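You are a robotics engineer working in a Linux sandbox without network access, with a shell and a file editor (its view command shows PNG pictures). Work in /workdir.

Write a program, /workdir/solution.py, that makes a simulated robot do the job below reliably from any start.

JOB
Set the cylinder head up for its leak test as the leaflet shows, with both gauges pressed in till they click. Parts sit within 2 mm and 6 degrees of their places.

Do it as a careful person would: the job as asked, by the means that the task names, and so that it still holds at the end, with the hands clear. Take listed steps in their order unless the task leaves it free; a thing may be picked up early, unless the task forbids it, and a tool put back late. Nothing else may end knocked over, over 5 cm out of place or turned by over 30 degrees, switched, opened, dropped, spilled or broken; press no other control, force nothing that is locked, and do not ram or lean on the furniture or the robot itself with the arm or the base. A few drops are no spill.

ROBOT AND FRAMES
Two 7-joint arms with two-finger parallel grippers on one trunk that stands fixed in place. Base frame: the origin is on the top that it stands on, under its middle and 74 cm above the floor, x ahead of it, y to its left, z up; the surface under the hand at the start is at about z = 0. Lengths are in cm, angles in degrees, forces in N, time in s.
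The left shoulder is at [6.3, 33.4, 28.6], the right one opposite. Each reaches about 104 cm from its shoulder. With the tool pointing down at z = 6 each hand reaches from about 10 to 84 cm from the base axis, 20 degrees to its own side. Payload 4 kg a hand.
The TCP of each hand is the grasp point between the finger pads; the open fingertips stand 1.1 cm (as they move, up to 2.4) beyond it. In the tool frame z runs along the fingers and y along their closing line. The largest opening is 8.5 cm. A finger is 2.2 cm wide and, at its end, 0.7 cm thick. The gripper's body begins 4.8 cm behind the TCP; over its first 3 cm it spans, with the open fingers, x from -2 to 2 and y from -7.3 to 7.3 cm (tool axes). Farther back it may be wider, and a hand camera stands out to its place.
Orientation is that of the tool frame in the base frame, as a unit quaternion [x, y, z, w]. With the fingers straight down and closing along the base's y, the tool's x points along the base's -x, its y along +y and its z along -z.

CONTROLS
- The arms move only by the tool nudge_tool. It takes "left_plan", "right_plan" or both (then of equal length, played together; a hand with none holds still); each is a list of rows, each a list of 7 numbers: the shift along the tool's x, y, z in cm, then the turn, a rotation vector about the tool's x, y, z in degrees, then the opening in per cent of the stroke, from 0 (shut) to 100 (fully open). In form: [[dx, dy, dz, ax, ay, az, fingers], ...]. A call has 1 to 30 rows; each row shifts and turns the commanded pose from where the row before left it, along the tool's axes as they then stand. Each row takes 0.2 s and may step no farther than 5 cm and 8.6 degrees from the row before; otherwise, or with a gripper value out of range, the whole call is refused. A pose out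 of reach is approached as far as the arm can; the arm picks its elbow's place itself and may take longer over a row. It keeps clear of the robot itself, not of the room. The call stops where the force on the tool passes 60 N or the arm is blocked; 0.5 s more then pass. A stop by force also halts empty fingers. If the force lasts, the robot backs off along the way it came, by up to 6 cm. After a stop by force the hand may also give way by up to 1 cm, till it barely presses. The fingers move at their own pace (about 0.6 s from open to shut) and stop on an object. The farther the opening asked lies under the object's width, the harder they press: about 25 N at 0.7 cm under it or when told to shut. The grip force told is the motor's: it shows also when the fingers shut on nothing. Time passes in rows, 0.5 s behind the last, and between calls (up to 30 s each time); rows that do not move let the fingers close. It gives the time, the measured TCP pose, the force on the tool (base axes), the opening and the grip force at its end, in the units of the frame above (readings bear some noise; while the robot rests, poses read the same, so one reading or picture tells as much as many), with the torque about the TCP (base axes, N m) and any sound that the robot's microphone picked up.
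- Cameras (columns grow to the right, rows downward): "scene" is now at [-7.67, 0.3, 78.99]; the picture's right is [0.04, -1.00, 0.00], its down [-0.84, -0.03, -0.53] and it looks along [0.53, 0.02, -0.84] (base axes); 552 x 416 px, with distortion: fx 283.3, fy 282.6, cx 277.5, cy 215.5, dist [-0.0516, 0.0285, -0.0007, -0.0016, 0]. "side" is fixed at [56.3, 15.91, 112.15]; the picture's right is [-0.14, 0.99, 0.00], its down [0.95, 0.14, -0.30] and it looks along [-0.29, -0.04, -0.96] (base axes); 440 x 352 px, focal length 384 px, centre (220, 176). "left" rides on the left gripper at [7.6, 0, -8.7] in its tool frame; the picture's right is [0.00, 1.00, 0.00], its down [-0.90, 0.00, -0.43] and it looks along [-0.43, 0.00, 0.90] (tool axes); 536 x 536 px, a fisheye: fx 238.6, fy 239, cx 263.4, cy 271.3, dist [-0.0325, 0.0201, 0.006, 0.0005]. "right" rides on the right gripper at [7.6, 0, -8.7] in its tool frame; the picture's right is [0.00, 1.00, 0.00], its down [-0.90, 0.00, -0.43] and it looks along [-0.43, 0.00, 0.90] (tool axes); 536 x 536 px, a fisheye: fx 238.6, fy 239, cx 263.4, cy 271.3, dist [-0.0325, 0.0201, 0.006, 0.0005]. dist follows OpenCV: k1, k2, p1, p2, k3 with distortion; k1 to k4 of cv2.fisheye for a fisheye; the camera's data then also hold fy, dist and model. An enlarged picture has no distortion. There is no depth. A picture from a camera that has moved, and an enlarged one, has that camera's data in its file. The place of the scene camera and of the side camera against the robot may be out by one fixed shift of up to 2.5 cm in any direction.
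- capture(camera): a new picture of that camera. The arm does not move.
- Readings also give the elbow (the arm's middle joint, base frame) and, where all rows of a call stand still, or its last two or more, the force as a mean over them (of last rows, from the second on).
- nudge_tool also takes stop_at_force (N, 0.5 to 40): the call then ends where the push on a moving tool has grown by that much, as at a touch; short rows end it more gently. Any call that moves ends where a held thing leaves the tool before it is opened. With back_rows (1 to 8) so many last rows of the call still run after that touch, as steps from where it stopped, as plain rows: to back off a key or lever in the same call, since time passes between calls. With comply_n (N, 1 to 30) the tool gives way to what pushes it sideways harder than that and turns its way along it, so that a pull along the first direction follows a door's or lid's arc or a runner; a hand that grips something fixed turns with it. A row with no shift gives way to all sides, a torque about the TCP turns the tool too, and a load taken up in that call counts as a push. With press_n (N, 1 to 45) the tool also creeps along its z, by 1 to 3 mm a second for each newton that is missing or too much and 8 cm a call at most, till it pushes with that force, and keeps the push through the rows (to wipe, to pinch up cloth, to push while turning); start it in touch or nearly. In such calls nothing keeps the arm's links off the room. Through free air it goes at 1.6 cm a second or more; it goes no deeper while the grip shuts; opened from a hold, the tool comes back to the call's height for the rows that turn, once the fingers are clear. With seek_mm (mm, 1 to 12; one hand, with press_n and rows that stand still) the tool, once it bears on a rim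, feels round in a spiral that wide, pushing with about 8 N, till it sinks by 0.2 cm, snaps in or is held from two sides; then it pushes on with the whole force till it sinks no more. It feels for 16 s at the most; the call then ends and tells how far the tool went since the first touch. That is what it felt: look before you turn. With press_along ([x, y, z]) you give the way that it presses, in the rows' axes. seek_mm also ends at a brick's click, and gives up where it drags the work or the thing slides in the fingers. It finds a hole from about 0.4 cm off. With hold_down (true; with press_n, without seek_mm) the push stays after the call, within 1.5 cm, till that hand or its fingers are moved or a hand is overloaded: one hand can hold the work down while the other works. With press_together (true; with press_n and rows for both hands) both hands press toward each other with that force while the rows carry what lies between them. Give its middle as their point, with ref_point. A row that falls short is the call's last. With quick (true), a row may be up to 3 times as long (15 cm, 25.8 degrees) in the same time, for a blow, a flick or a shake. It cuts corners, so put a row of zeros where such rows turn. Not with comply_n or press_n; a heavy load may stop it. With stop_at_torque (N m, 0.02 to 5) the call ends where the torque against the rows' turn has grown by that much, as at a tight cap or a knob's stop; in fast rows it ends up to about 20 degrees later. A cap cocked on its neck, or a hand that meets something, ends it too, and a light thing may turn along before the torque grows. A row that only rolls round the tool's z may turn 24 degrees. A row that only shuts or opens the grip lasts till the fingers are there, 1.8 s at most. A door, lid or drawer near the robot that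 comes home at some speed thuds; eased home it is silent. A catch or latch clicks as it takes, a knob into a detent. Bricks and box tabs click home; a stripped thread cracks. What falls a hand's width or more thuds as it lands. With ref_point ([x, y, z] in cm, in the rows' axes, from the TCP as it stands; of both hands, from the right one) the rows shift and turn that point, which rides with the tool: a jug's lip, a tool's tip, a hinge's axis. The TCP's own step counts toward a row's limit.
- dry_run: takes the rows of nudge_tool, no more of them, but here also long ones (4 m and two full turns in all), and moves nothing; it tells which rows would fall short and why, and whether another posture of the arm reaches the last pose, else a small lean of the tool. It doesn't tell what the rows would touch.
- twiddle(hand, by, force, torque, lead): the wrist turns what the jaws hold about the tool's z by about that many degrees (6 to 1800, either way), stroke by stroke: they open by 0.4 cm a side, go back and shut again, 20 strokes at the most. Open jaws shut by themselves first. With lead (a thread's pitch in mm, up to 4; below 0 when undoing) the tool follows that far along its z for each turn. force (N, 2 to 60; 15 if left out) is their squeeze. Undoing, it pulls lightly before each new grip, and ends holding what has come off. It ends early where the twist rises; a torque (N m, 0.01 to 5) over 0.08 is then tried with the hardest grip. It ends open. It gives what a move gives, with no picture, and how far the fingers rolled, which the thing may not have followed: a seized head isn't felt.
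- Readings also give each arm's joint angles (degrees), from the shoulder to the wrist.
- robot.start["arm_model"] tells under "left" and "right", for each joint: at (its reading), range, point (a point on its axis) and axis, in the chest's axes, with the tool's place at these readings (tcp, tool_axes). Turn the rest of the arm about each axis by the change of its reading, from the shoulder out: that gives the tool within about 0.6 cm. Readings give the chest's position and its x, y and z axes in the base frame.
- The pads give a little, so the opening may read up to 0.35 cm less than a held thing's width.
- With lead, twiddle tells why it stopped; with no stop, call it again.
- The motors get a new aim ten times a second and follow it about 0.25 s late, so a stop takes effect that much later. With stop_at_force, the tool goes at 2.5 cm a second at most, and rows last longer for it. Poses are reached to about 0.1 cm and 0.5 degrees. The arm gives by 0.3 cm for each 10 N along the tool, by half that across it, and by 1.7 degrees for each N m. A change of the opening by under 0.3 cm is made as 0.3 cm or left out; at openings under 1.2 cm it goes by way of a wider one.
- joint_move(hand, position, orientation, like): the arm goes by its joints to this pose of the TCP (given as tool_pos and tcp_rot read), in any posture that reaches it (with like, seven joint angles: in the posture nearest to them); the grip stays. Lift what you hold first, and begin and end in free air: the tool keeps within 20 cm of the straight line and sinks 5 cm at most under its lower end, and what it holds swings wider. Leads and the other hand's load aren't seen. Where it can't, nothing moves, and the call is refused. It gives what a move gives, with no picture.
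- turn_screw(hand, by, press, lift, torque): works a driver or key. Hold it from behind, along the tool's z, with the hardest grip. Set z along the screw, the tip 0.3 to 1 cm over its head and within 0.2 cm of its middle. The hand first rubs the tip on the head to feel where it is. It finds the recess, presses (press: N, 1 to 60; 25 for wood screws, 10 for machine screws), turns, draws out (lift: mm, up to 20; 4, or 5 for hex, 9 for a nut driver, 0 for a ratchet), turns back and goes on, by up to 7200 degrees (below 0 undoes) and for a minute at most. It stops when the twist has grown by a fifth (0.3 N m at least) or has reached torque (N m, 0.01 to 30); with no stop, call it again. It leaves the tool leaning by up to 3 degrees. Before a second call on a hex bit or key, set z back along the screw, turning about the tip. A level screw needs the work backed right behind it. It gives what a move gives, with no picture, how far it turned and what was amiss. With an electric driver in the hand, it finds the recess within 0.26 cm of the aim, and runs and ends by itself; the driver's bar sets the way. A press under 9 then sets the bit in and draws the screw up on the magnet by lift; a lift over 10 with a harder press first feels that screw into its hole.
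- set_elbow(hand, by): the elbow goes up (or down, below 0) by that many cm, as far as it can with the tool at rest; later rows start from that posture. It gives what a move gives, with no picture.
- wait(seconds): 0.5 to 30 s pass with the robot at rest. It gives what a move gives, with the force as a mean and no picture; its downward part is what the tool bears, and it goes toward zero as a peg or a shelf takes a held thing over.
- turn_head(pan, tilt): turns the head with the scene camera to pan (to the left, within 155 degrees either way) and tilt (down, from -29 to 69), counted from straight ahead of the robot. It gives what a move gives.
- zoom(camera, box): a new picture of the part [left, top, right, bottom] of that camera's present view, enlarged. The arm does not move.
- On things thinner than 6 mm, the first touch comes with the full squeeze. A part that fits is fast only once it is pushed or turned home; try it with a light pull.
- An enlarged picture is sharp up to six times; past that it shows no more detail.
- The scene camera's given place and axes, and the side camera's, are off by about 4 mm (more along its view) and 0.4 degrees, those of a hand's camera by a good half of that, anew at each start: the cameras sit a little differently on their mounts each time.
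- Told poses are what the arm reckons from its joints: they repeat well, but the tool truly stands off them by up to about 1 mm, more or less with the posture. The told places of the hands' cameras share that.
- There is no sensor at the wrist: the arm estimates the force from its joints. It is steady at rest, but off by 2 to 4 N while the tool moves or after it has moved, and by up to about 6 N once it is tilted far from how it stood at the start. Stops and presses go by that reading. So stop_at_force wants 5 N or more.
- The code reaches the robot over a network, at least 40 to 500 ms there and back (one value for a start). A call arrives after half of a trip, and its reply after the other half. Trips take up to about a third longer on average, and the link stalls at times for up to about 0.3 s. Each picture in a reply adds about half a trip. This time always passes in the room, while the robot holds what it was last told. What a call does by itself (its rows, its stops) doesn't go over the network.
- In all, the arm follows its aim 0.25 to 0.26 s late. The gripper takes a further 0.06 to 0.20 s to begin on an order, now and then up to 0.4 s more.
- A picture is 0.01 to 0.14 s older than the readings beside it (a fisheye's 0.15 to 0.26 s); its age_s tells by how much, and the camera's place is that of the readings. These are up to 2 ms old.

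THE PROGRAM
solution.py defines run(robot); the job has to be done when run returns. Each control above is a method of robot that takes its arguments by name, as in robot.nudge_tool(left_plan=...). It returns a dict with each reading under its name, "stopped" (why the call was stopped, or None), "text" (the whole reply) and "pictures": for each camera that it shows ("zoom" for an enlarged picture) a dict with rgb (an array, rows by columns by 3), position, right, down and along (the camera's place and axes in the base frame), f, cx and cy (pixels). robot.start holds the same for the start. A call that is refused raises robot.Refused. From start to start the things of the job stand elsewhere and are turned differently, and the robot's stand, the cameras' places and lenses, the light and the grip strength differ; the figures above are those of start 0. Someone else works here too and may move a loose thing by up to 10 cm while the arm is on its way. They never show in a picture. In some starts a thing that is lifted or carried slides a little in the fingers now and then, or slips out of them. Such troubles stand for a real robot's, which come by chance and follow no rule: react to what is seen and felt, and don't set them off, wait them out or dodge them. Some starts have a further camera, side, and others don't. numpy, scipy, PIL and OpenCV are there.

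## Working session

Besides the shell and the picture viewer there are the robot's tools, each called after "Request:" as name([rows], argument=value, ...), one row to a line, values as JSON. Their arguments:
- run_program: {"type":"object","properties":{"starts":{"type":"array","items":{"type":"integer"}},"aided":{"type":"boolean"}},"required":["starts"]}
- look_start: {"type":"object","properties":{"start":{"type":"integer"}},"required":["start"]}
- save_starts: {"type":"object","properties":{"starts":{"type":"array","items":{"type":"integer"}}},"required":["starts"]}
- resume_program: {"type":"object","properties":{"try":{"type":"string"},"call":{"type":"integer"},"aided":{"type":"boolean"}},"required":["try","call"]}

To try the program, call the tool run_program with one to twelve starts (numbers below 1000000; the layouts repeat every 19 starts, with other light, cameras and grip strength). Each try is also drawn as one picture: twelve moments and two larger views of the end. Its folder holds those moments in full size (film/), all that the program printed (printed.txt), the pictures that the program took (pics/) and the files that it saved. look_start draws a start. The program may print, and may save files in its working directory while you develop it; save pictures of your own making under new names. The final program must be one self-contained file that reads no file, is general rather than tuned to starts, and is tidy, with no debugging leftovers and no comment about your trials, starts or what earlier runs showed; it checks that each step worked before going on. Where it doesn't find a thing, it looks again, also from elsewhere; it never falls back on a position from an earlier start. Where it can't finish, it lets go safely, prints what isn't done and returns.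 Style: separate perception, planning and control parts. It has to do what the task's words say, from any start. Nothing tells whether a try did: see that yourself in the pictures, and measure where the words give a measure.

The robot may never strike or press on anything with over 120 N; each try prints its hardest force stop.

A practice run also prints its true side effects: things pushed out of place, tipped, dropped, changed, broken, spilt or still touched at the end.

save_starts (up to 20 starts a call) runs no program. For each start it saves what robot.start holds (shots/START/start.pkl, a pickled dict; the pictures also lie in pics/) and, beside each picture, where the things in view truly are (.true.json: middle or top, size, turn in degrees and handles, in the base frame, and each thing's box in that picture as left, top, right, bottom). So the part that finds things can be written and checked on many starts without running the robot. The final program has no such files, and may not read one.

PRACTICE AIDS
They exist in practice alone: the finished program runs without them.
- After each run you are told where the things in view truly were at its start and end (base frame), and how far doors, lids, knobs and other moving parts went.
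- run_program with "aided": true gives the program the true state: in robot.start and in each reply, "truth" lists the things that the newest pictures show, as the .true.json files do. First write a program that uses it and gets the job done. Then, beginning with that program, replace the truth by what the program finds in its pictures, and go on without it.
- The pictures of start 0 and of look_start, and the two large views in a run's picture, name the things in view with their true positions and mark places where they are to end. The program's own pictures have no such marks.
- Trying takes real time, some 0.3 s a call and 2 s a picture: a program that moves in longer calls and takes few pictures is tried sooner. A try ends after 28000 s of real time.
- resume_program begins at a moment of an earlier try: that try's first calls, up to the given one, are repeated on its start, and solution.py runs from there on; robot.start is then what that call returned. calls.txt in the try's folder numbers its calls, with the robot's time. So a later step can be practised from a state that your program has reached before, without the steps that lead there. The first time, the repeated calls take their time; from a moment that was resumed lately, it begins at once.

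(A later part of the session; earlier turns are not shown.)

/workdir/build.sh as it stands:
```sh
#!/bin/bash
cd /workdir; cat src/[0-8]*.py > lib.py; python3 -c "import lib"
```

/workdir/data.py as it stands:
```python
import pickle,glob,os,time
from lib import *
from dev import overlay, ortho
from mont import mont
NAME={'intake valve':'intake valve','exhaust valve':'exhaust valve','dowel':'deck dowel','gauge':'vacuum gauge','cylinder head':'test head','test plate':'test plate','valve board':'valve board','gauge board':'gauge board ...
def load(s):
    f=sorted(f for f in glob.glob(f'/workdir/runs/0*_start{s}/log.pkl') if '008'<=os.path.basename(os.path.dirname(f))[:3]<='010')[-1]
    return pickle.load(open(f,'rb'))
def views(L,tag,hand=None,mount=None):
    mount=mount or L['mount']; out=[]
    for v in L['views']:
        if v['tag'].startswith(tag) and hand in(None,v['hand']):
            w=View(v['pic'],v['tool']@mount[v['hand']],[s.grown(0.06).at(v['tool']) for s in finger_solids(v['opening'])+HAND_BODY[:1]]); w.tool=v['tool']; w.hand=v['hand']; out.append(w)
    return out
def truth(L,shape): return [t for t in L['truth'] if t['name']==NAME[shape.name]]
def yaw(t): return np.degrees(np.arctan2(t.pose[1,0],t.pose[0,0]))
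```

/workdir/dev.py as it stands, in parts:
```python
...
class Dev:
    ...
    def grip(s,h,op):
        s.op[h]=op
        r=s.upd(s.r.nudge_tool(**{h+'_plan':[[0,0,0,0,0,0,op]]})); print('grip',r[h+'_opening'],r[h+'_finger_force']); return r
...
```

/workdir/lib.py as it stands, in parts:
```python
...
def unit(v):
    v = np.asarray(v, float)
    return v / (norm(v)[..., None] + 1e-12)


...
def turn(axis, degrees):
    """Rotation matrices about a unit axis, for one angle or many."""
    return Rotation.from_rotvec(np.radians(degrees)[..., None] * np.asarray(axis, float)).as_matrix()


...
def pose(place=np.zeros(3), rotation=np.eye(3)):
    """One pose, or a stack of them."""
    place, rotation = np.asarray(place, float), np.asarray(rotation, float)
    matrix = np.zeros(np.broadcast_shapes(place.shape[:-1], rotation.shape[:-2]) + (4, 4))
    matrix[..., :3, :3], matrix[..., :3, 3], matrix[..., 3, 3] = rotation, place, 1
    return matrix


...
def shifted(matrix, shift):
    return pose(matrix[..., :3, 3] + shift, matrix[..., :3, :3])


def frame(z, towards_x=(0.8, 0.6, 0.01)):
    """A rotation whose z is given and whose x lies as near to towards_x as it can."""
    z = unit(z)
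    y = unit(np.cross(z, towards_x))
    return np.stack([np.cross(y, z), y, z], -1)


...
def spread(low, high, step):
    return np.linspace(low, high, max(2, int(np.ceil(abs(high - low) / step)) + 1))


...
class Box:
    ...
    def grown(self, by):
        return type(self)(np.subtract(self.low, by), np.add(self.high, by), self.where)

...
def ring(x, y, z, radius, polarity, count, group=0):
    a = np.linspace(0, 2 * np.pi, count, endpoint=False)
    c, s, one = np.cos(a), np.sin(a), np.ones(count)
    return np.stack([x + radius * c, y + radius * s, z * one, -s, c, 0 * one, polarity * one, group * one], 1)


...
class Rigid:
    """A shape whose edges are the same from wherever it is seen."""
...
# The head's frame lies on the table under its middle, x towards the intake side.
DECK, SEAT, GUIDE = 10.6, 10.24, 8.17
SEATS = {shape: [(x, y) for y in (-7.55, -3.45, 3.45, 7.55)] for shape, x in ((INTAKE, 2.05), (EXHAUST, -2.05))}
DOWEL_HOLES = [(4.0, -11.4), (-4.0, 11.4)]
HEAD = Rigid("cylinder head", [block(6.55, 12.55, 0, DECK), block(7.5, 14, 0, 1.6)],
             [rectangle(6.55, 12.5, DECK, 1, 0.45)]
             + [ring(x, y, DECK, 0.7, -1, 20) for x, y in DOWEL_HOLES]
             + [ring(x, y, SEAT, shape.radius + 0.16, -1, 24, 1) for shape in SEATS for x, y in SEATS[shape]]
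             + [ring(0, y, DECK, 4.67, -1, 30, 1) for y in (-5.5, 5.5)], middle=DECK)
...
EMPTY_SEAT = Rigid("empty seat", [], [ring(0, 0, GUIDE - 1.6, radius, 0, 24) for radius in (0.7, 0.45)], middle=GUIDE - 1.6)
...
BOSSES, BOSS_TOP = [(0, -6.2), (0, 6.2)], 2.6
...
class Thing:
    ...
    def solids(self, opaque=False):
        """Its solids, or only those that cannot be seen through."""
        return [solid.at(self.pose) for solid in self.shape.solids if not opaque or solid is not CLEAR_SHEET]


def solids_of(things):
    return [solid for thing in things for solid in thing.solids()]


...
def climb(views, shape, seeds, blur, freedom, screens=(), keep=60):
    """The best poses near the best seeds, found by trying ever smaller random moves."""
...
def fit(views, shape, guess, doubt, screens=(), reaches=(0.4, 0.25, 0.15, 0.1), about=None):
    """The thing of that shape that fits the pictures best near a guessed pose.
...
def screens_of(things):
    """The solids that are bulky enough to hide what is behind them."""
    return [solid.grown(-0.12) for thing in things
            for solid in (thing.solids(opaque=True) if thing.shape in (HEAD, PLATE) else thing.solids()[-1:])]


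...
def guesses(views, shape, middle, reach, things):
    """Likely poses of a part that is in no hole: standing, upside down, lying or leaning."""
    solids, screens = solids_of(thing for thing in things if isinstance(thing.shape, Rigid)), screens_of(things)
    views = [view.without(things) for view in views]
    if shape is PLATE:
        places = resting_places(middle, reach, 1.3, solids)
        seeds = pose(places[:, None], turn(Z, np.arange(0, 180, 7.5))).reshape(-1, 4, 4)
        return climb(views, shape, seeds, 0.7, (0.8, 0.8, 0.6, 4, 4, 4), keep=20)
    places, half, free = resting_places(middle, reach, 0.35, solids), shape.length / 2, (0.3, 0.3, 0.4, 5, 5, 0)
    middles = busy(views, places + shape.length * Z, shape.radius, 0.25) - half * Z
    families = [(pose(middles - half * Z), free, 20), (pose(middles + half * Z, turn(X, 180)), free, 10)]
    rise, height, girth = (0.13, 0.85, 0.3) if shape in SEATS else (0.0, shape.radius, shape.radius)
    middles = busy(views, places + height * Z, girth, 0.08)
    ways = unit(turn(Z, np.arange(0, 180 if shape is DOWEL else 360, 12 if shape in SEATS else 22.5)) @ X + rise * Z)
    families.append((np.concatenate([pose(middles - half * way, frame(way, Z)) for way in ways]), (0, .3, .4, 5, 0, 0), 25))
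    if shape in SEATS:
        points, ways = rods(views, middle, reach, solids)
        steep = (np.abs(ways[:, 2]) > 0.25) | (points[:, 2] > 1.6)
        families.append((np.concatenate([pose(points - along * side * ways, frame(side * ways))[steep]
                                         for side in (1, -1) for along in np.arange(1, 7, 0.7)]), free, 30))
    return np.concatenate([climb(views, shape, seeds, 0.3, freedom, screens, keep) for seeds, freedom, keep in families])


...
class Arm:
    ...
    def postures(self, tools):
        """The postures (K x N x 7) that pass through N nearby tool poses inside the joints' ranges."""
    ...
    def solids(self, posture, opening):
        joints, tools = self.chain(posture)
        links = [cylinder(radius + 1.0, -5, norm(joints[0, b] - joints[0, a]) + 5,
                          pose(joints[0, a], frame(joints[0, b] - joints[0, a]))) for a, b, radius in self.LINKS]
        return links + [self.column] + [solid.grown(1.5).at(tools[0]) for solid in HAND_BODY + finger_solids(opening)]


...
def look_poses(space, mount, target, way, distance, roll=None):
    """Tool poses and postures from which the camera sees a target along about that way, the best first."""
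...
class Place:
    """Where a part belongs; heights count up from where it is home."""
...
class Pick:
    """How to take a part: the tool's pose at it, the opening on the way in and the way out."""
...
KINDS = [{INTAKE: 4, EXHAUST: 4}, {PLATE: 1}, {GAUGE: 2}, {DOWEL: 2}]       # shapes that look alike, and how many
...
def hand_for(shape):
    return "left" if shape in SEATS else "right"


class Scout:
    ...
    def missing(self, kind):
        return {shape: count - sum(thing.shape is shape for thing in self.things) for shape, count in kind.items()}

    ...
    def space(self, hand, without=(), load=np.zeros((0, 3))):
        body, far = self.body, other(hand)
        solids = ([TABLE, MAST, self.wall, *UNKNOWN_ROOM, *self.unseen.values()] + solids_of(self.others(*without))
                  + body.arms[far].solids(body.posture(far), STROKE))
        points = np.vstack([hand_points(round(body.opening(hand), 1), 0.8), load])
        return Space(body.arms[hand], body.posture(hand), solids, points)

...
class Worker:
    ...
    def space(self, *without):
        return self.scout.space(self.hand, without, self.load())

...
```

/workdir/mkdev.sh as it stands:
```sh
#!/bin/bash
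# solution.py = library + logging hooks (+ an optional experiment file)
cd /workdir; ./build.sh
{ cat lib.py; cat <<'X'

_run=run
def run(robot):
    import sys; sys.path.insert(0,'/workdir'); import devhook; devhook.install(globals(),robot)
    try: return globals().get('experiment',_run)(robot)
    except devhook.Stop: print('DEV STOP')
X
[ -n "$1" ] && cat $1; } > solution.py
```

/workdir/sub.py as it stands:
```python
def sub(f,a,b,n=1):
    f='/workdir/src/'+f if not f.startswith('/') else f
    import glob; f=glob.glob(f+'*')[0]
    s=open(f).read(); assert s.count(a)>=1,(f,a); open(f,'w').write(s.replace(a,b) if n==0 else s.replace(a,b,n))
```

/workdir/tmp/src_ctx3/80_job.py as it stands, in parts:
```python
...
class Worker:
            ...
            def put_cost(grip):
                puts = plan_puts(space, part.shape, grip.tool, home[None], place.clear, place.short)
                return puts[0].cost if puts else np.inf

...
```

```bash
cd /workdir; awk 'length>120 {print FILENAME":"FNR": "$0}' src/*.py; python3 -m pyflakes lib.py 2>&1 | head; python3 - <<'E'
import ast,re
src=open('/workdir/lib.py').read(); t=ast.parse(src)
names=[n.name for n in ast.walk(t) if isinstance(n,(ast.FunctionDef,ast.ClassDef))]+[x.id for n in t.body if isinstance(n,ast.Assign) for y in n.targets for x in ast.walk(y) if isinstance(x,ast.Name)]
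print([n for n in names if len(re.findall(r'\b'+n+r'\b',src))<2])
E
cat src/10_geometry.py | head -120
```

```text
src/20_models.py:120: EMPTY_SEAT = Rigid("empty seat", [], [ring(0, 0, GUIDE - 1.6, radius, 0, 24) for radius in (0.7, 0.45)], middle=GUIDE - 1.6)
src/20_models.py:128:               + [ring(x, y, BOSS_TOP, r, polarity, 30, 2) for x, y in BOSSES for r, polarity in ((1.05, 1), (0.635, -1))]
src/30_vision.py:120:         """How clearly the edges within `blur` pixels run one way, as a vector at twice their angle, and their amount."""
src/40_finding.py:133:     families.append((np.concatenate([pose(middles - half * way, frame(way, Z)) for way in ways]), (0, .3, .4, 5, 0, 0), 25))
src/40_finding.py:139:     return np.concatenate([climb(views, shape, seeds, 0.3, freedom, screens, keep) for seeds, freedom, keep in families])
src/40_finding.py:253:     return fit([view], part.shape, part.pose, (0.3, 0.3, 0.04, 0.7, 0.7, 3), screens_of(things), about=pose(part.middle))
src/40_finding.py:285:     found = [fit(views, shape, shifted(home, height * Z), (0.08, 0.08, 0.3, 1, 1, 0.5), screens, (0.25, 0.15, 0.1, 0.06))
src/40_finding.py:288:     if shape in SEATS and fit(views[:1], EMPTY_SEAT, home, (0.1, 0.1, 0.02, 0.1, 0.1, 0.1), (), (0.15, 0.08)).score > 0.55:
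src/50_arms.py:139:         costs = (0.015 * twist + 0.004 * travel.max(1) + 0.001 * travel.sum(1) + 0.03 * cramp + 0.2 * np.maximum(5 - gaps, 0)
src/60_grips.py:21: PLACES = ([Place(shape, HEAD, pose((x, y, 1.6)), 9.0, GUIDE - 1.6, 4.2, 0.3, 8, 8) for shape in SEATS for x, y in SEATS[shape]]
src/60_grips.py:221:             found += [(cost, grip, tool, grip.width + 2 * play) for cost, tool in zip(costs[gaps > 0.08], tools[gaps > 0.08])]
src/60_grips.py:264:             found.append(Pick(part, grip, tool, opening, standoff, lift, postures[0, 0], cost + costs[0] + put_cost(grip)))
src/70_robot.py:60:         """Goes through (pose, step) in straight lines, till the push has grown by a force; tells whether it came to the end."""
src/80_scout.py:57:         poses = look_poses(self.space(hand), self.body.mount[hand], np.asarray(target, float), unit(way), distance, roll)
src/80_scout.py:176:             if any(count > 0 for kind in KINDS for shape, count in self.missing(kind).items() if hand_for(shape) == side):
src/80_scout.py:207:         screens = screens + [solid.grown(0.3) for part in self.placed.values() if part is not base for solid in part.solids()]
src/85_job.py:6: POKES = np.vstack([np.zeros((2, 3)), turn(Z, [0, 180, 60, 240, 120, 300]) @ X])     # the ways in which a hole is felt for
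src/85_job.py:159:             legs = ((place.clear + 0.5, 0.3), (place.entry + 0.3, 0.4), (max(place.entry - 0.8, put.short), 0.12), (put.short, 0.4))
python3.13: No module named pyflakes
[]

# =============================================================================
# Geometry
# =============================================================================

X, Y, Z = np.eye(3)


def dot(a, b):
    return np.einsum("...i,...i->...", a, b)


def norm(v):
    return np.sqrt(dot(v, v))


def largest(v):
    return functools.reduce(np.maximum, np.moveaxis(v, -1, 0))


def unit(v):
    v = np.asarray(v, float)
    return v / (norm(v)[..., None] + 1e-12)


def angle(a, b):
    return np.degrees(np.arccos(np.clip(dot(unit(a), unit(b)), -1, 1)))


def turn(axis, degrees):
    """Rotation matrices about a unit axis, for one angle or many."""
    return Rotation.from_rotvec(np.radians(degrees)[..., None] * np.asarray(axis, float)).as_matrix()


def rotvec(rotation):
    return Rotation.from_matrix(rotation).as_rotvec(degrees=True)


def pose(place=np.zeros(3), rotation=np.eye(3)):
    """One pose, or a stack of them."""
    place, rotation = np.asarray(place, float), np.asarray(rotation, float)
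    matrix = np.zeros(np.broadcast_shapes(place.shape[:-1], rotation.shape[:-2]) + (4, 4))
    matrix[..., :3, :3], matrix[..., :3, 3], matrix[..., 3, 3] = rotation, place, 1
    return matrix


def small_pose(six):
    """The pose for a shift and a rotation vector."""
    return pose(six[..., :3], Rotation.from_rotvec(six[..., 3:], degrees=True).as_matrix())


def inverse(matrix):
    back = np.swapaxes(matrix[..., :3, :3], -1, -2)
    return pose(-(back @ matrix[..., :3, 3:])[..., 0], back)


def carry(matrix, points):
    """Points moved by a pose; a stack of poses gives a stack of point sets."""
    shift = matrix[:3, 3] if matrix.ndim == 2 else matrix[..., None, :3, 3]
    return np.asarray(points, float) @ np.swapaxes(matrix[..., :3, :3], -1, -2).copy() + shift


def shifted(matrix, shift):
    return pose(matrix[..., :3, 3] + shift, matrix[..., :3, :3])


def frame(z, towards_x=(0.8, 0.6, 0.01)):
    """A rotation whose z is given and whose x lies as near to towards_x as it can."""
    z = unit(z)
    y = unit(np.cross(z, towards_x))
    return np.stack([np.cross(y, z), y, z], -1)


def least_turn(start, end):
    """The smallest rotation that takes one direction to another."""
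    return turn(unit(np.cross(start, end)), angle(start, end))


def between(a, b, share):
    turned = Rotation.from_rotvec(share * rotvec(a[:3, :3].T @ b[:3, :3]), degrees=True)
    return pose(a[:3, 3] + share * (b[:3, 3] - a[:3, 3]), a[:3, :3] @ turned.as_matrix())


def gap(a, b):
    """How far two poses are apart, as a length and an angle."""
    return norm(a[:3, 3] - b[:3, 3]), norm(rotvec(a[:3, :3].T @ b[:3, :3]))


def spread(low, high, step):
    return np.linspace(low, high, max(2, int(np.ceil(abs(high - low) / step)) + 1))


def grid(*axes):
    return np.stack(np.meshgrid(*axes, indexing="ij"), -1).reshape(-1, len(axes))


def circle(middle, radius):
    return middle + radius * turn(Z, np.arange(0, 360, 30)) @ X


def slab(start, way, low, high):
    """Where a line enters and leaves the space between two bounds."""
    way = np.where(np.abs(way) < 1e-9, 1e-9, way)
    a, b = (low - start) / way, (high - start) / way
    return np.minimum(a, b), np.maximum(a, b)


@dataclass
class Box:
    """A box between two corners that are given in the frame of a pose."""
    low: tuple
    high: tuple
    where: np.ndarray = field(default_factory=pose)

    def at(self, where):
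        return type(self)(self.low, self.high, where @ self.where)

    def grown(self, by):
        return type(self)(np.subtract(self.low, by), np.add(self.high, by), self.where)
```

```bash
cd /workdir; export OMP_NUM_THREADS=1; python3 - <<'E'
from sub import sub
sub('20','''EMPTY_SEAT = Rigid("empty seat", [], [ring(0, 0, GUIDE - 1.6, radius, 0, 24) for radius in (0.7, 0.45)], middle=GUIDE - 1.6)''',
'''EMPTY_SEAT = Rigid("empty seat", [], [ring(0, 0, GUIDE - VALVE_TIP, radius, 0, 24) for radius in (0.7, 0.45)],
                   middle=GUIDE - VALVE_TIP)''')
sub('20','''DECK, SEAT, GUIDE = 10.6, 10.24, 8.17
''','''DECK, SEAT, GUIDE, VALVE_TIP = 10.6, 10.24, 8.17, 1.6       # heights; the last is that of a seated valve's lower end
''')
sub('20','''              + [ring(x, y, BOSS_TOP, r, polarity, 30, 2) for x, y in BOSSES for r, polarity in ((1.05, 1), (0.635, -1))]
              + [ring(0, y, 0.08, r, polarity, 30, 3) for y in (-5.5, 5.5) for r, polarity in ((5.12, -1), (4.76, 1))]''',
'''              + [ring(x, y, BOSS_TOP, r, sign, 30, 2) for x, y in BOSSES for r, sign in ((1.05, 1), (0.635, -1))]
              + [ring(0, y, 0.08, r, sign, 30, 3) for y in (-5.5, 5.5) for r, sign in ((5.12, -1), (4.76, 1))]''')
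sub('30','''"""How clearly the edges within `blur` pixels run one way, as a vector at twice their angle, and their amount."""''',
'''"""How clearly the edges within `blur` pixels run one way (a vector at twice their angle), and how many."""''')
sub('40','''    families.append((np.concatenate([pose(middles - half * way, frame(way, Z)) for way in ways]), (0, .3, .4, 5, 0, 0), 25))
''','''    lying = np.concatenate([pose(middles - half * way, frame(way, Z)) for way in ways])
    families.append((lying, (0, 0.3, 0.4, 5, 0, 0), 25))
''')
sub('40','''    return np.concatenate([climb(views, shape, seeds, 0.3, freedom, screens, keep) for seeds, freedom, keep in families])''',
'''    return np.concatenate([climb(views, shape, seeds, 0.3, moves, screens, keep) for seeds, moves, keep in families])''')
sub('40','''    return fit([view], part.shape, part.pose, (0.3, 0.3, 0.04, 0.7, 0.7, 3), screens_of(things), about=pose(part.middle))''',
'''    doubt = (0.3, 0.3, 0.04, 0.7, 0.7, 3)
    return fit([view], part.shape, part.pose, doubt, screens_of(things), about=pose(part.middle))''')
sub('40','''    found = [fit(views, shape, shifted(home, height * Z), (0.08, 0.08, 0.3, 1, 1, 0.5), screens, (0.25, 0.15, 0.1, 0.06))
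             for height in spread(0, highest, 0.4)]''','''    doubt, reaches = (0.08, 0.08, 0.3, 1, 1, 0.5), (0.25, 0.15, 0.1, 0.06)
    found = [fit(views, shape, shifted(home, rise * Z), doubt, screens, reaches) for rise in spread(0, highest, 0.4)]''')
sub('40','''    if shape in SEATS and fit(views[:1], EMPTY_SEAT, home, (0.1, 0.1, 0.02, 0.1, 0.1, 0.1), (), (0.15, 0.08)).score > 0.55:
        best.score = 0.0
    return best''','''    if shape in SEATS:
        empty = fit(views[:1], EMPTY_SEAT, home, (0.1, 0.1, 0.02, 0.1, 0.1, 0.1), (), (0.15, 0.08))
        best.score *= empty.score <= 0.55
    return best''')
sub('50','''        costs = (0.015 * twist + 0.004 * travel.max(1) + 0.001 * travel.sum(1) + 0.03 * cramp + 0.2 * np.maximum(5 - gaps, 0)
                 + 0.03 * np.maximum(62 - elbows, 0) + 0.003 * np.abs(np.diff(postures, axis=1)).sum((1, 2)))''',
'''        costs = (0.015 * twist + 0.03 * cramp + 0.2 * np.maximum(5 - gaps, 0) + 0.03 * np.maximum(62 - elbows, 0)
                 + 0.004 * travel.max(1) + 0.001 * travel.sum(1)
                 + 0.003 * np.abs(np.diff(postures, axis=1)).sum((1, 2)))''')
sub('60','''PLACES = ([Place(shape, HEAD, pose((x, y, 1.6)), 9.0, GUIDE - 1.6, 4.2, 0.3, 8, 8) for shape in SEATS for x, y in SEATS[shape]]''',
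'''PLACES = ([Place(shape, HEAD, pose((x, y, VALVE_TIP)), DECK - VALVE_TIP, GUIDE - VALVE_TIP, 4.2, 0.3, 8, 8)
           for shape in SEATS for x, y in SEATS[shape]]''')
sub('60','''            found += [(cost, grip, tool, grip.width + 2 * play) for cost, tool in zip(costs[gaps > 0.08], tools[gaps > 0.08])]''',
'''            found += [(costs[i], grip, tools[i], grip.width + 2 * play) for i in np.flatnonzero(gaps > 0.08)]''')
sub('60','''            found.append(Pick(part, grip, tool, opening, standoff, lift, postures[0, 0], cost + costs[0] + put_cost(grip)))''',
'''            cost += costs[0] + put_cost(grip)
            found.append(Pick(part, grip, tool, opening, standoff, lift, postures[0, 0], cost))''')
sub('70','''"""Goes through (pose, step) in straight lines, till the push has grown by a force; tells whether it came to the end."""''',
'''"""Goes through each (pose, step) in a straight line, till it meets that force; tells whether it arrived."""''')
sub('80','''        poses = look_poses(self.space(hand), self.body.mount[hand], np.asarray(target, float), unit(way), distance, roll)''',
'''        poses = look_poses(self.space(hand), self.body.mount[hand], np.array(target), unit(way), distance, roll)''')
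sub('80','''            if any(count > 0 for kind in KINDS for shape, count in self.missing(kind).items() if hand_for(shape) == side):''',
'''            if any(max(self.missing(kind).values()) > 0 for kind in KINDS if hand_for(list(kind)[0]) == side):''')
sub('80','''        screens = screens + [solid.grown(0.3) for part in self.placed.values() if part is not base for solid in part.solids()]''',
'''        placed = [part for part in self.placed.values() if part is not base]
        screens = screens + [solid.grown(0.3) for solid in solids_of(placed)]''')
sub('85','''POKES = np.vstack([np.zeros((2, 3)), turn(Z, [0, 180, 60, 240, 120, 300]) @ X])     # the ways in which a hole is felt for''',
'''POKES = np.vstack([np.zeros((2, 3)), turn(Z, [0, 180, 60, 240, 120, 300]) @ X])     # where a hole is felt for''')
sub('85','''            legs = ((place.clear + 0.5, 0.3), (place.entry + 0.3, 0.4), (max(place.entry - 0.8, put.short), 0.12), (put.short, 0.4))''',
'''            legs = ((place.clear + 0.5, 0.3), (place.entry + 0.3, 0.4),
                    (max(place.entry - 0.8, put.short), 0.12), (put.short, 0.4))''')
E
./build.sh; awk 'length>120' lib.py; grep -n "release_width" lib.py
```

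```text
1304:def release_width(grip):
1323:    homes, tools, points = homes[keep], tools[keep], hand_points(release_width(grip), 0.8)
1866:        self.body.set_opening(self.hand, release_width(self.grip))
```

```bash
cd /workdir; export OMP_NUM_THREADS=1; python3 - <<'E'
from sub import sub
sub('60','''    return grip.width + (1.0 if grip.firm else 1.6)
''','''    """How far the fingers open to let go; shut ones, which only press, stay shut."""
    return grip.width + (1.0 if grip.firm else 1.6) if grip.width else 0.0
''')
sub('85','turn(Y, 180)), -1.0)','turn(Y, 180)), 0.0)')
E
./build.sh; cp lib.py solution.py; python3 tmp/t10.py 3
```

```text
3 i0:-15/2.1 i0:-30/2.5 i4:-15/2.3 OTHERi81:75/7.6(blind) e0:-15/2.3 e0:-15/2.2 e0:-15/2.5 e1:-0/2.4 d0:-15/3.0 d0:-30/3.9 t0:15/1.9 g0:30/2.2 g1:30/1.9 t53
```

Request:
run_program(starts=[399,402,403,406,410,414])

```text
start 399: the program ran to its end; ended at 1173 s after 675 calls; force stops 0; side effects: none; picture: runs/022_start399/film.png
truly, at the start (base frame, cm): intake valve middle [26.7, 40.7, 0.9], turned -180.0 degrees; intake valve middle [37.0, 36.6, 4.8], turned -90.0 degrees; intake valve middle [25.3, 32.0, 0.9], turned -135.0 degrees; intake valve middle [35.4, 21.7, 2.5], turned -110.0 degrees; exhaust valve middle [37.0, 41.8, 4.8], turned -90.0 degrees; exhaust valve middle [31.0, 36.6, 4.8], turned -90.0 degrees; exhaust valve middle [42.5, 33.4, 0.8], turned 175.0 degrees; exhaust valve middle [31.0, 26.2, 4.8], turned -90.0 degrees; deck dowel middle [29.1, -22.8, 1.7], turned -45.0 degrees; deck dowel middle [35.1, -11.7, 1.3], turned 124.0 degrees; test plate middle [47.0, -23.4, 3.6], turned -168.0 degrees; vacuum gauge middle [29.4, -29.4, 2.7], turned -87.0 degrees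; vacuum gauge middle [25.2, -41.3, 2.3], turned -4.0 degrees; leak test leaflet middle [60.3, 10.2, 13.3], turned -92.0 degrees; test head middle [32.5, 5.0, 5.3], turned -90.0 degrees; valve board middle [34.0, 34.0, 1.7], turned -90.0 degrees
truly, at the end (base frame, cm): intake valve middle [34.5, 12.5, 6.0], turned -37.0 degrees; intake valve middle [34.5, -2.6, 6.0], turned -149.0 degrees; intake valve middle [34.5, 8.5, 6.0], turned 0.0 degrees; intake valve middle [34.5, 1.5, 6.0], turned 112.0 degrees; exhaust valve middle [30.5, 8.4, 6.0], turned -154.0 degrees; exhaust valve middle [30.5, 1.5, 6.0], turned -149.0 degrees; exhaust valve middle [30.4, 12.5, 6.0], turned -57.0 degrees; exhaust valve middle [30.5, -2.6, 6.0], turned -129.0 degrees; deck dowel middle [36.5, -6.4, 10.9], turned -31.0 degrees; deck dowel middle [28.5, 16.4, 10.9], turned 152.0 degrees; test plate middle [32.5, 5.1, 12.9], turned -90.0 degrees; vacuum gauge middle [32.5, -1.1, 14.1], turned -108.0 degrees; vacuum gauge middle [32.5, 11.3, 14.1], turned 27.0 degrees
The head is set up for its leak test.

start 402: the program ran to its end; ended at 1102 s after 607 calls; force stops 0; side effects: none; picture: runs/022_start402/film.png
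truly, at the start (base frame, cm): intake valve middle [21.6, 44.7, 4.4], turned 168.0 degrees; intake valve middle [16.8, 25.9, 0.9], turned -4.0 degrees; intake valve middle [21.0, 31.4, 4.8], turned -90.0 degrees; intake valve middle [27.0, 26.2, 4.8], turned -90.0 degrees; exhaust valve middle [27.0, 41.8, 4.8], turned -90.0 degrees; exhaust valve middle [21.0, 36.6, 4.8], turned -90.0 degrees; exhaust valve middle [27.0, 31.4, 4.8], turned -90.0 degrees; exhaust valve middle [21.0, 26.2, 4.8], turned -90.0 degrees; deck dowel middle [19.7, -18.6, 1.7], turned -97.0 degrees; deck dowel middle [19.1, -23.1, 1.7], turned -97.0 degrees; test plate middle [29.8, -37.2, 3.7], turned 71.0 degrees; vacuum gauge middle [18.3, -29.5, 2.7], turned -97.0 degrees; vacuum gauge middle [17.4, -37.0, 2.7], turned -97.0 degrees; leak test leaflet middle [50.6, 9.6, 13.3], turned -85.0 degrees; test head middle [22.5, 5.0, 5.3], turned -90.0 degrees; valve board middle [24.0, 34.0, 1.7], turned -90.0 degrees
truly, at the end (base frame, cm): intake valve middle [24.6, 8.4, 6.0], turned 123.0 degrees; intake valve middle [24.6, 12.5, 6.0], turned -162.0 degrees; intake valve middle [24.5, -2.6, 6.0], turned -150.0 degrees; intake valve middle [24.5, 1.6, 6.0], turned -112.0 degrees; exhaust valve middle [20.5, -2.6, 6.0], turned 158.0 degrees; exhaust valve middle [20.4, 1.5, 6.0], turned -131.0 degrees; exhaust valve middle [20.5, 8.4, 6.0], turned -142.0 degrees; exhaust valve middle [20.5, 12.5, 6.0], turned -106.0 degrees; deck dowel middle [26.5, -6.5, 10.9], turned -123.0 degrees; deck dowel middle [18.5, 16.4, 10.9], turned -146.0 degrees; test plate middle [22.6, 4.9, 12.9], turned 90.0 degrees; vacuum gauge middle [22.5, -1.3, 14.1], turned -101.0 degrees; vacuum gauge middle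 [22.6, 11.1, 14.1], turned -113.0 degrees
The head is set up for its leak test.

start 403: the program ran to its end; ended at 1177 s after 660 calls; force stops 0; side effects: none; picture: runs/022_start403/film.png
truly, at the start (base frame, cm): intake valve middle [20.2, 35.3, 0.9], turned 179.0 degrees; intake valve middle [30.6, 31.4, 4.8], turned -95.0 degrees; intake valve middle [24.2, 26.7, 4.8], turned -95.0 degrees; intake valve middle [29.7, 21.0, 4.8], turned -95.0 degrees; exhaust valve middle [31.1, 36.5, 4.8], turned -95.0 degrees; exhaust valve middle [24.7, 31.9, 4.8], turned -95.0 degrees; exhaust valve middle [30.2, 26.2, 4.8], turned -95.0 degrees; exhaust valve middle [19.3, 19.9, 0.8], turned 27.0 degrees; deck dowel middle [21.9, -23.9, 1.7], turned -88.0 degrees; deck dowel middle [22.0, -28.4, 1.7], turned -88.0 degrees; test plate middle [41.1, -34.5, 3.5], turned 103.0 degrees; vacuum gauge middle [22.2, -34.9, 2.7], turned -88.0 degrees; vacuum gauge middle [22.4, -42.4, 2.7], turned -88.0 degrees; leak test leaflet middle [55.1, 7.3, 13.3], turned -94.0 degrees; valve board middle [27.4, 29.0, 1.7], turned -95.0 degrees; test head middle [27.5, 0.0, 5.3], turned -90.0 degrees
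truly, at the end (base frame, cm): intake valve middle [29.6, 7.6, 6.0], turned -40.0 degrees; intake valve middle [29.5, -7.5, 6.0], turned -153.0 degrees; intake valve middle [29.6, -3.5, 6.0], turned -170.0 degrees; intake valve middle [29.5, 3.4, 6.0], turned -123.0 degrees; exhaust valve middle [25.5, -7.6, 6.0], turned 139.0 degrees; exhaust valve middle [25.4, -3.5, 6.0], turned -93.0 degrees; exhaust valve middle [25.4, 3.5, 6.0], turned -134.0 degrees; exhaust valve middle [25.4, 7.5, 6.0], turned -6.0 degrees; deck dowel middle [31.5, -11.4, 10.9], turned -79.0 degrees; deck dowel middle [23.5, 11.4, 10.9], turned -132.0 degrees; test plate middle [27.5, 0.0, 12.9], turned 90.0 degrees; vacuum gauge middle [27.5, -6.2, 14.1], turned -85.0 degrees; vacuum gauge middle [27.5, 6.2, 14.1], turned -72.0 degrees
The head is set up for its leak test.

start 406: the program ran to its end; ended at 1089 s after 587 calls; force stops 0; side effects: none; picture: runs/022_start406/film.png
truly, at the start (base frame, cm): intake valve middle [30.0, 38.3, 3.4], turned -123.0 degrees; intake valve middle [34.5, 29.2, 4.8], turned -96.0 degrees; intake valve middle [28.1, 24.6, 4.8], turned -96.0 degrees; intake valve middle [33.5, 18.8, 4.8], turned -96.0 degrees; exhaust valve middle [34.3, 40.6, 0.8], turned 37.0 degrees; exhaust valve middle [28.6, 29.8, 4.8], turned -96.0 degrees; exhaust valve middle [34.0, 24.0, 4.8], turned -96.0 degrees; exhaust valve middle [27.6, 19.4, 4.8], turned -96.0 degrees; deck dowel middle [23.0, -19.7, 1.7], turned -90.0 degrees; deck dowel middle [22.9, -24.2, 1.7], turned -90.0 degrees; test plate middle [42.2, -32.9, 3.4], turned 85.0 degrees; vacuum gauge middle [22.9, -30.7, 2.7], turned -90.0 degrees; vacuum gauge middle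 [23.3, -44.6, 2.3], turned -14.0 degrees; test head middle [27.5, 0.0, 5.3], turned -90.0 degrees; leak test leaflet middle [55.6, 5.5, 13.3], turned -88.0 degrees; valve board middle [31.3, 26.9, 1.7], turned -96.0 degrees
truly, at the end (base frame, cm): intake valve middle [29.6, 7.5, 6.0], turned -131.0 degrees; intake valve middle [29.5, 3.4, 6.0], turned -139.0 degrees; intake valve middle [29.5, -3.5, 6.0], turned -129.0 degrees; intake valve middle [29.6, -7.6, 6.0], turned -122.0 degrees; exhaust valve middle [25.4, 7.5, 6.0], turned 174.0 degrees; exhaust valve middle [25.5, 3.4, 6.0], turned -153.0 degrees; exhaust valve middle [25.5, -3.4, 6.0], turned -135.0 degrees; exhaust valve middle [25.4, -7.5, 6.0], turned -132.0 degrees; deck dowel middle [23.5, 11.4, 10.9], turned -135.0 degrees; deck dowel middle [31.5, -11.4, 10.9], turned -74.0 degrees; test plate middle [27.5, 0.0, 12.9], turned 90.0 degrees; vacuum gauge middle [27.5, -6.2, 14.1], turned -104.0 degrees; vacuum gauge middle [27.5, 6.2, 14.1], turned 1.0 degrees
The head is set up for its leak test.

start 410: the program ran to its end; ended at 1228 s after 717 calls; force stops 0; side effects: none; picture: runs/022_start410/film.png
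truly, at the start (base frame, cm): intake valve middle [21.0, 41.8, 4.8], turned -90.0 degrees; intake valve middle [27.0, 36.6, 4.8], turned -90.0 degrees; intake valve middle [15.7, 28.9, 0.9], turned 26.0 degrees; intake valve middle [31.8, 26.8, 2.6], turned -141.0 degrees; exhaust valve middle [27.0, 41.8, 4.8], turned -90.0 degrees; exhaust valve middle [21.0, 36.6, 4.8], turned -90.0 degrees; exhaust valve middle [27.0, 31.4, 4.8], turned -90.0 degrees; exhaust valve middle [15.0, 32.1, 2.1], turned 140.0 degrees; deck dowel middle [18.4, -17.4, 1.7], turned -92.0 degrees; deck dowel middle [25.6, -11.6, 1.3], turned 55.0 degrees; test plate middle [32.4, -37.7, 3.7], turned -62.0 degrees; vacuum gauge middle [17.9, -28.3, 2.7], turned -92.0 degrees; vacuum gauge middle [16.2, -41.4, 2.3], turned 136.0 degrees; leak test leaflet middle [50.7, 16.8, 13.3], turned -91.0 degrees; test head middle [22.5, 5.0, 5.3], turned -90.0 degrees; valve board middle [24.0, 34.0, 1.7], turned -90.0 degrees
truly, at the end (base frame, cm): intake valve middle [24.6, -2.5, 6.0], turned -112.0 degrees; intake valve middle [24.5, 1.5, 6.0], turned -131.0 degrees; intake valve middle [24.6, 12.5, 6.0], turned 0.0 degrees; intake valve middle [24.6, 8.5, 6.0], turned -49.0 degrees; exhaust valve middle [20.4, 8.4, 6.0], turned -175.0 degrees; exhaust valve middle [20.4, 1.5, 6.0], turned -129.0 degrees; exhaust valve middle [20.5, -2.6, 6.0], turned -130.0 degrees; exhaust valve middle [20.5, 12.5, 6.0], turned 177.0 degrees; deck dowel middle [26.5, -6.4, 10.9], turned -108.0 degrees; deck dowel middle [18.5, 16.4, 10.9], turned 99.0 degrees; test plate middle [22.5, 4.9, 12.9], turned 90.0 degrees; vacuum gauge middle [22.5, -1.3, 14.1], turned -113.0 degrees; vacuum gauge middle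 [22.5, 11.1, 14.1], turned 123.0 degrees
Setback: the intake valve slipped out
Setback: the left arm did not arrive: stopped (left hand): the held thing left the tool; the commanded pose is now the measured one
The head is set up for its leak test.

start 414: the program ran to its end; ended at 1408 s after 756 calls; force stops 0; side effects: none; picture: runs/022_start414/film.png
truly, at the start (base frame, cm): intake valve middle [31.0, 41.8, 4.8], turned -90.0 degrees; intake valve middle [37.0, 36.6, 4.8], turned -90.0 degrees; intake valve middle [31.0, 31.4, 4.8], turned -90.0 degrees; intake valve middle [37.0, 26.2, 4.8], turned -90.0 degrees; exhaust valve middle [37.0, 41.8, 4.8], turned -90.0 degrees; exhaust valve middle [22.7, 39.3, 0.8], turned -53.0 degrees; exhaust valve middle [41.6, 48.5, 0.8], turned 1.0 degrees; exhaust valve middle [25.4, 27.0, 4.4], turned 7.0 degrees; deck dowel middle [38.6, -12.0, 1.3], turned 129.0 degrees; deck dowel middle [28.7, -11.2, 0.6], turned 180.0 degrees; test plate middle [43.0, -28.0, 3.6], turned -42.0 degrees; vacuum gauge middle [24.9, -44.0, 2.1], turned 149.0 degrees; vacuum gauge middle [24.9, -35.2, 2.7], turned -93.0 degrees; test head middle [32.5, 5.0, 5.3], turned -90.0 degrees; valve board middle [34.0, 34.0, 1.7], turned -90.0 degrees; leak test leaflet middle [62.1, 13.6, 13.3], turned -88.0 degrees
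truly, at the end (base frame, cm): intake valve middle [34.6, 8.4, 6.0], turned -147.0 degrees; intake valve middle [34.5, -2.6, 6.0], turned -169.0 degrees; intake valve middle [34.5, 12.5, 6.0], turned -124.0 degrees; intake valve middle [34.6, 1.5, 6.0], turned -123.0 degrees; exhaust valve middle [30.4, -2.6, 6.0], turned -170.0 degrees; exhaust valve middle [30.5, 8.4, 6.0], turned -36.0 degrees; exhaust valve middle [30.5, 12.6, 6.0], turned -39.0 degrees; exhaust valve middle [30.5, 1.6, 6.0], turned -12.0 degrees; deck dowel middle [36.5, -6.5, 10.9], turned 145.0 degrees; deck dowel middle [28.5, 16.4, 10.9], turned -77.0 degrees; test plate middle [32.5, 4.9, 12.9], turned 90.0 degrees; vacuum gauge middle [32.4, 11.1, 14.1], turned 39.0 degrees; vacuum gauge middle [32.5, -1.3, 14.1], turned -110.0 degrees
The head is set up for its leak test.
```

```bash
cd /workdir; cp solution.py tmp/solution_022.py; for d in runs/022_*; do echo $d $(grep -ci "snap\|click" $d/calls.txt); done; tail -3 runs/022_start414/calls.txt | cut -c1-300; ls runs/022_start414 runs/022_start414/film; du -sh runs; df -h /workdir | tail -1
```

```text
runs/022_start399 0
runs/022_start402 0
runs/022_start403 0
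runs/022_start406 0
runs/022_start410 0
runs/022_start414 0
754 1394.5 s wait
755 1406.7 s joint_move
756 1407.8 s wait
runs/022_start414:
calls.txt
film
film.png
pics
printed.txt
solution.py

runs/022_start414/film:
00_0s.png
01_50s.png
02_97s.png
03_159s.png
04_239s.png
05_335s.png
06_422s.png
07_588s.png
08_805s.png
09_1101s.png
10_1232s.png
11_1408s.png
12G	runs
/dev/vda        252G   13G   69G  16% /
```

View /workdir/runs/022_start414/film.png

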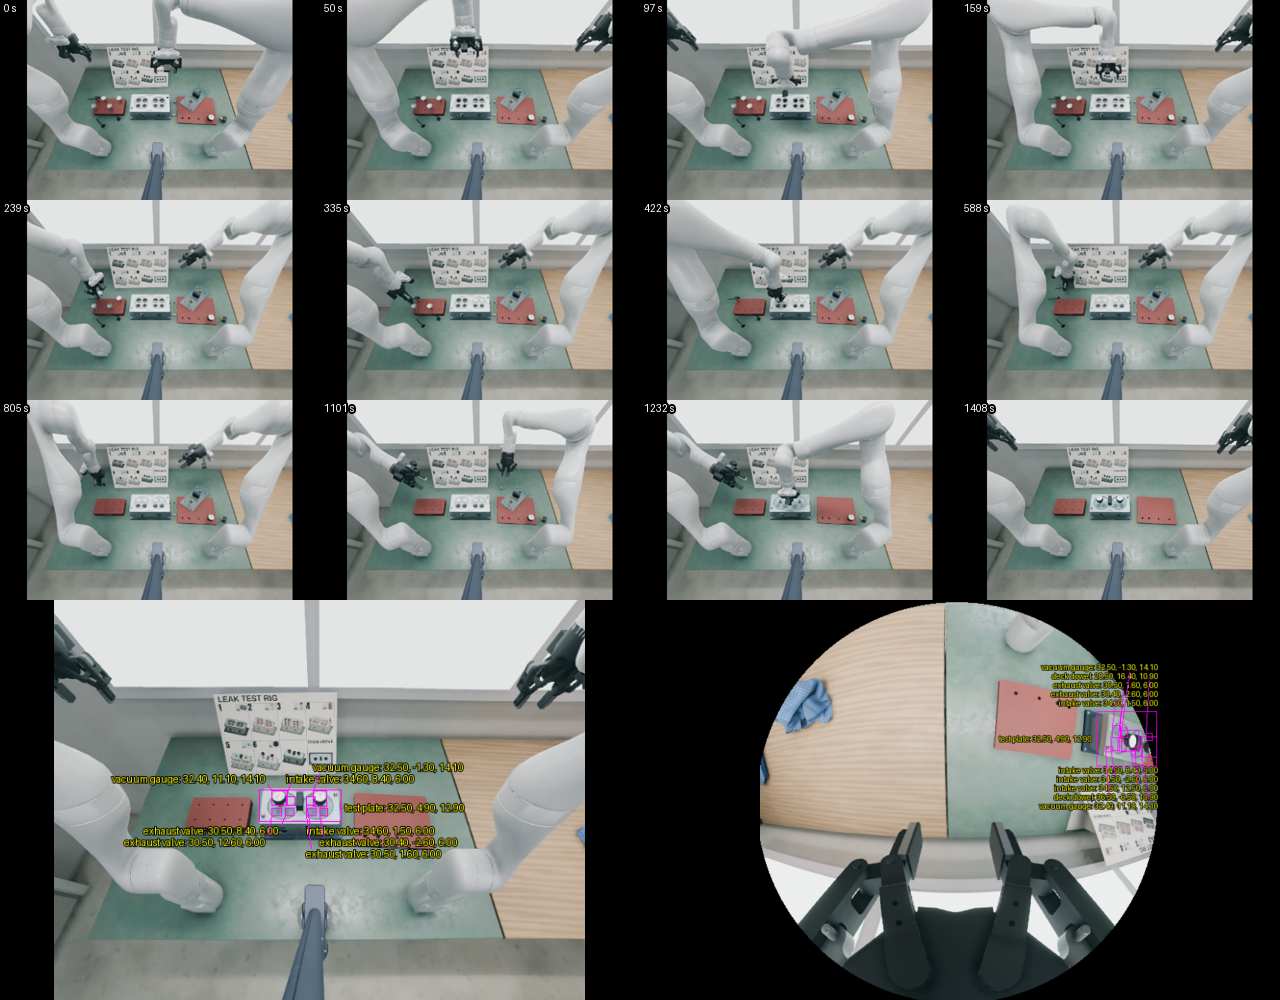

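```bash
cd /workdir; export OMP_NUM_THREADS=1; rm -rf runs/01[1-6]_start*/pics runs/00*_start*/pics; ./mkdev.sh
```

```text
(no output)
```

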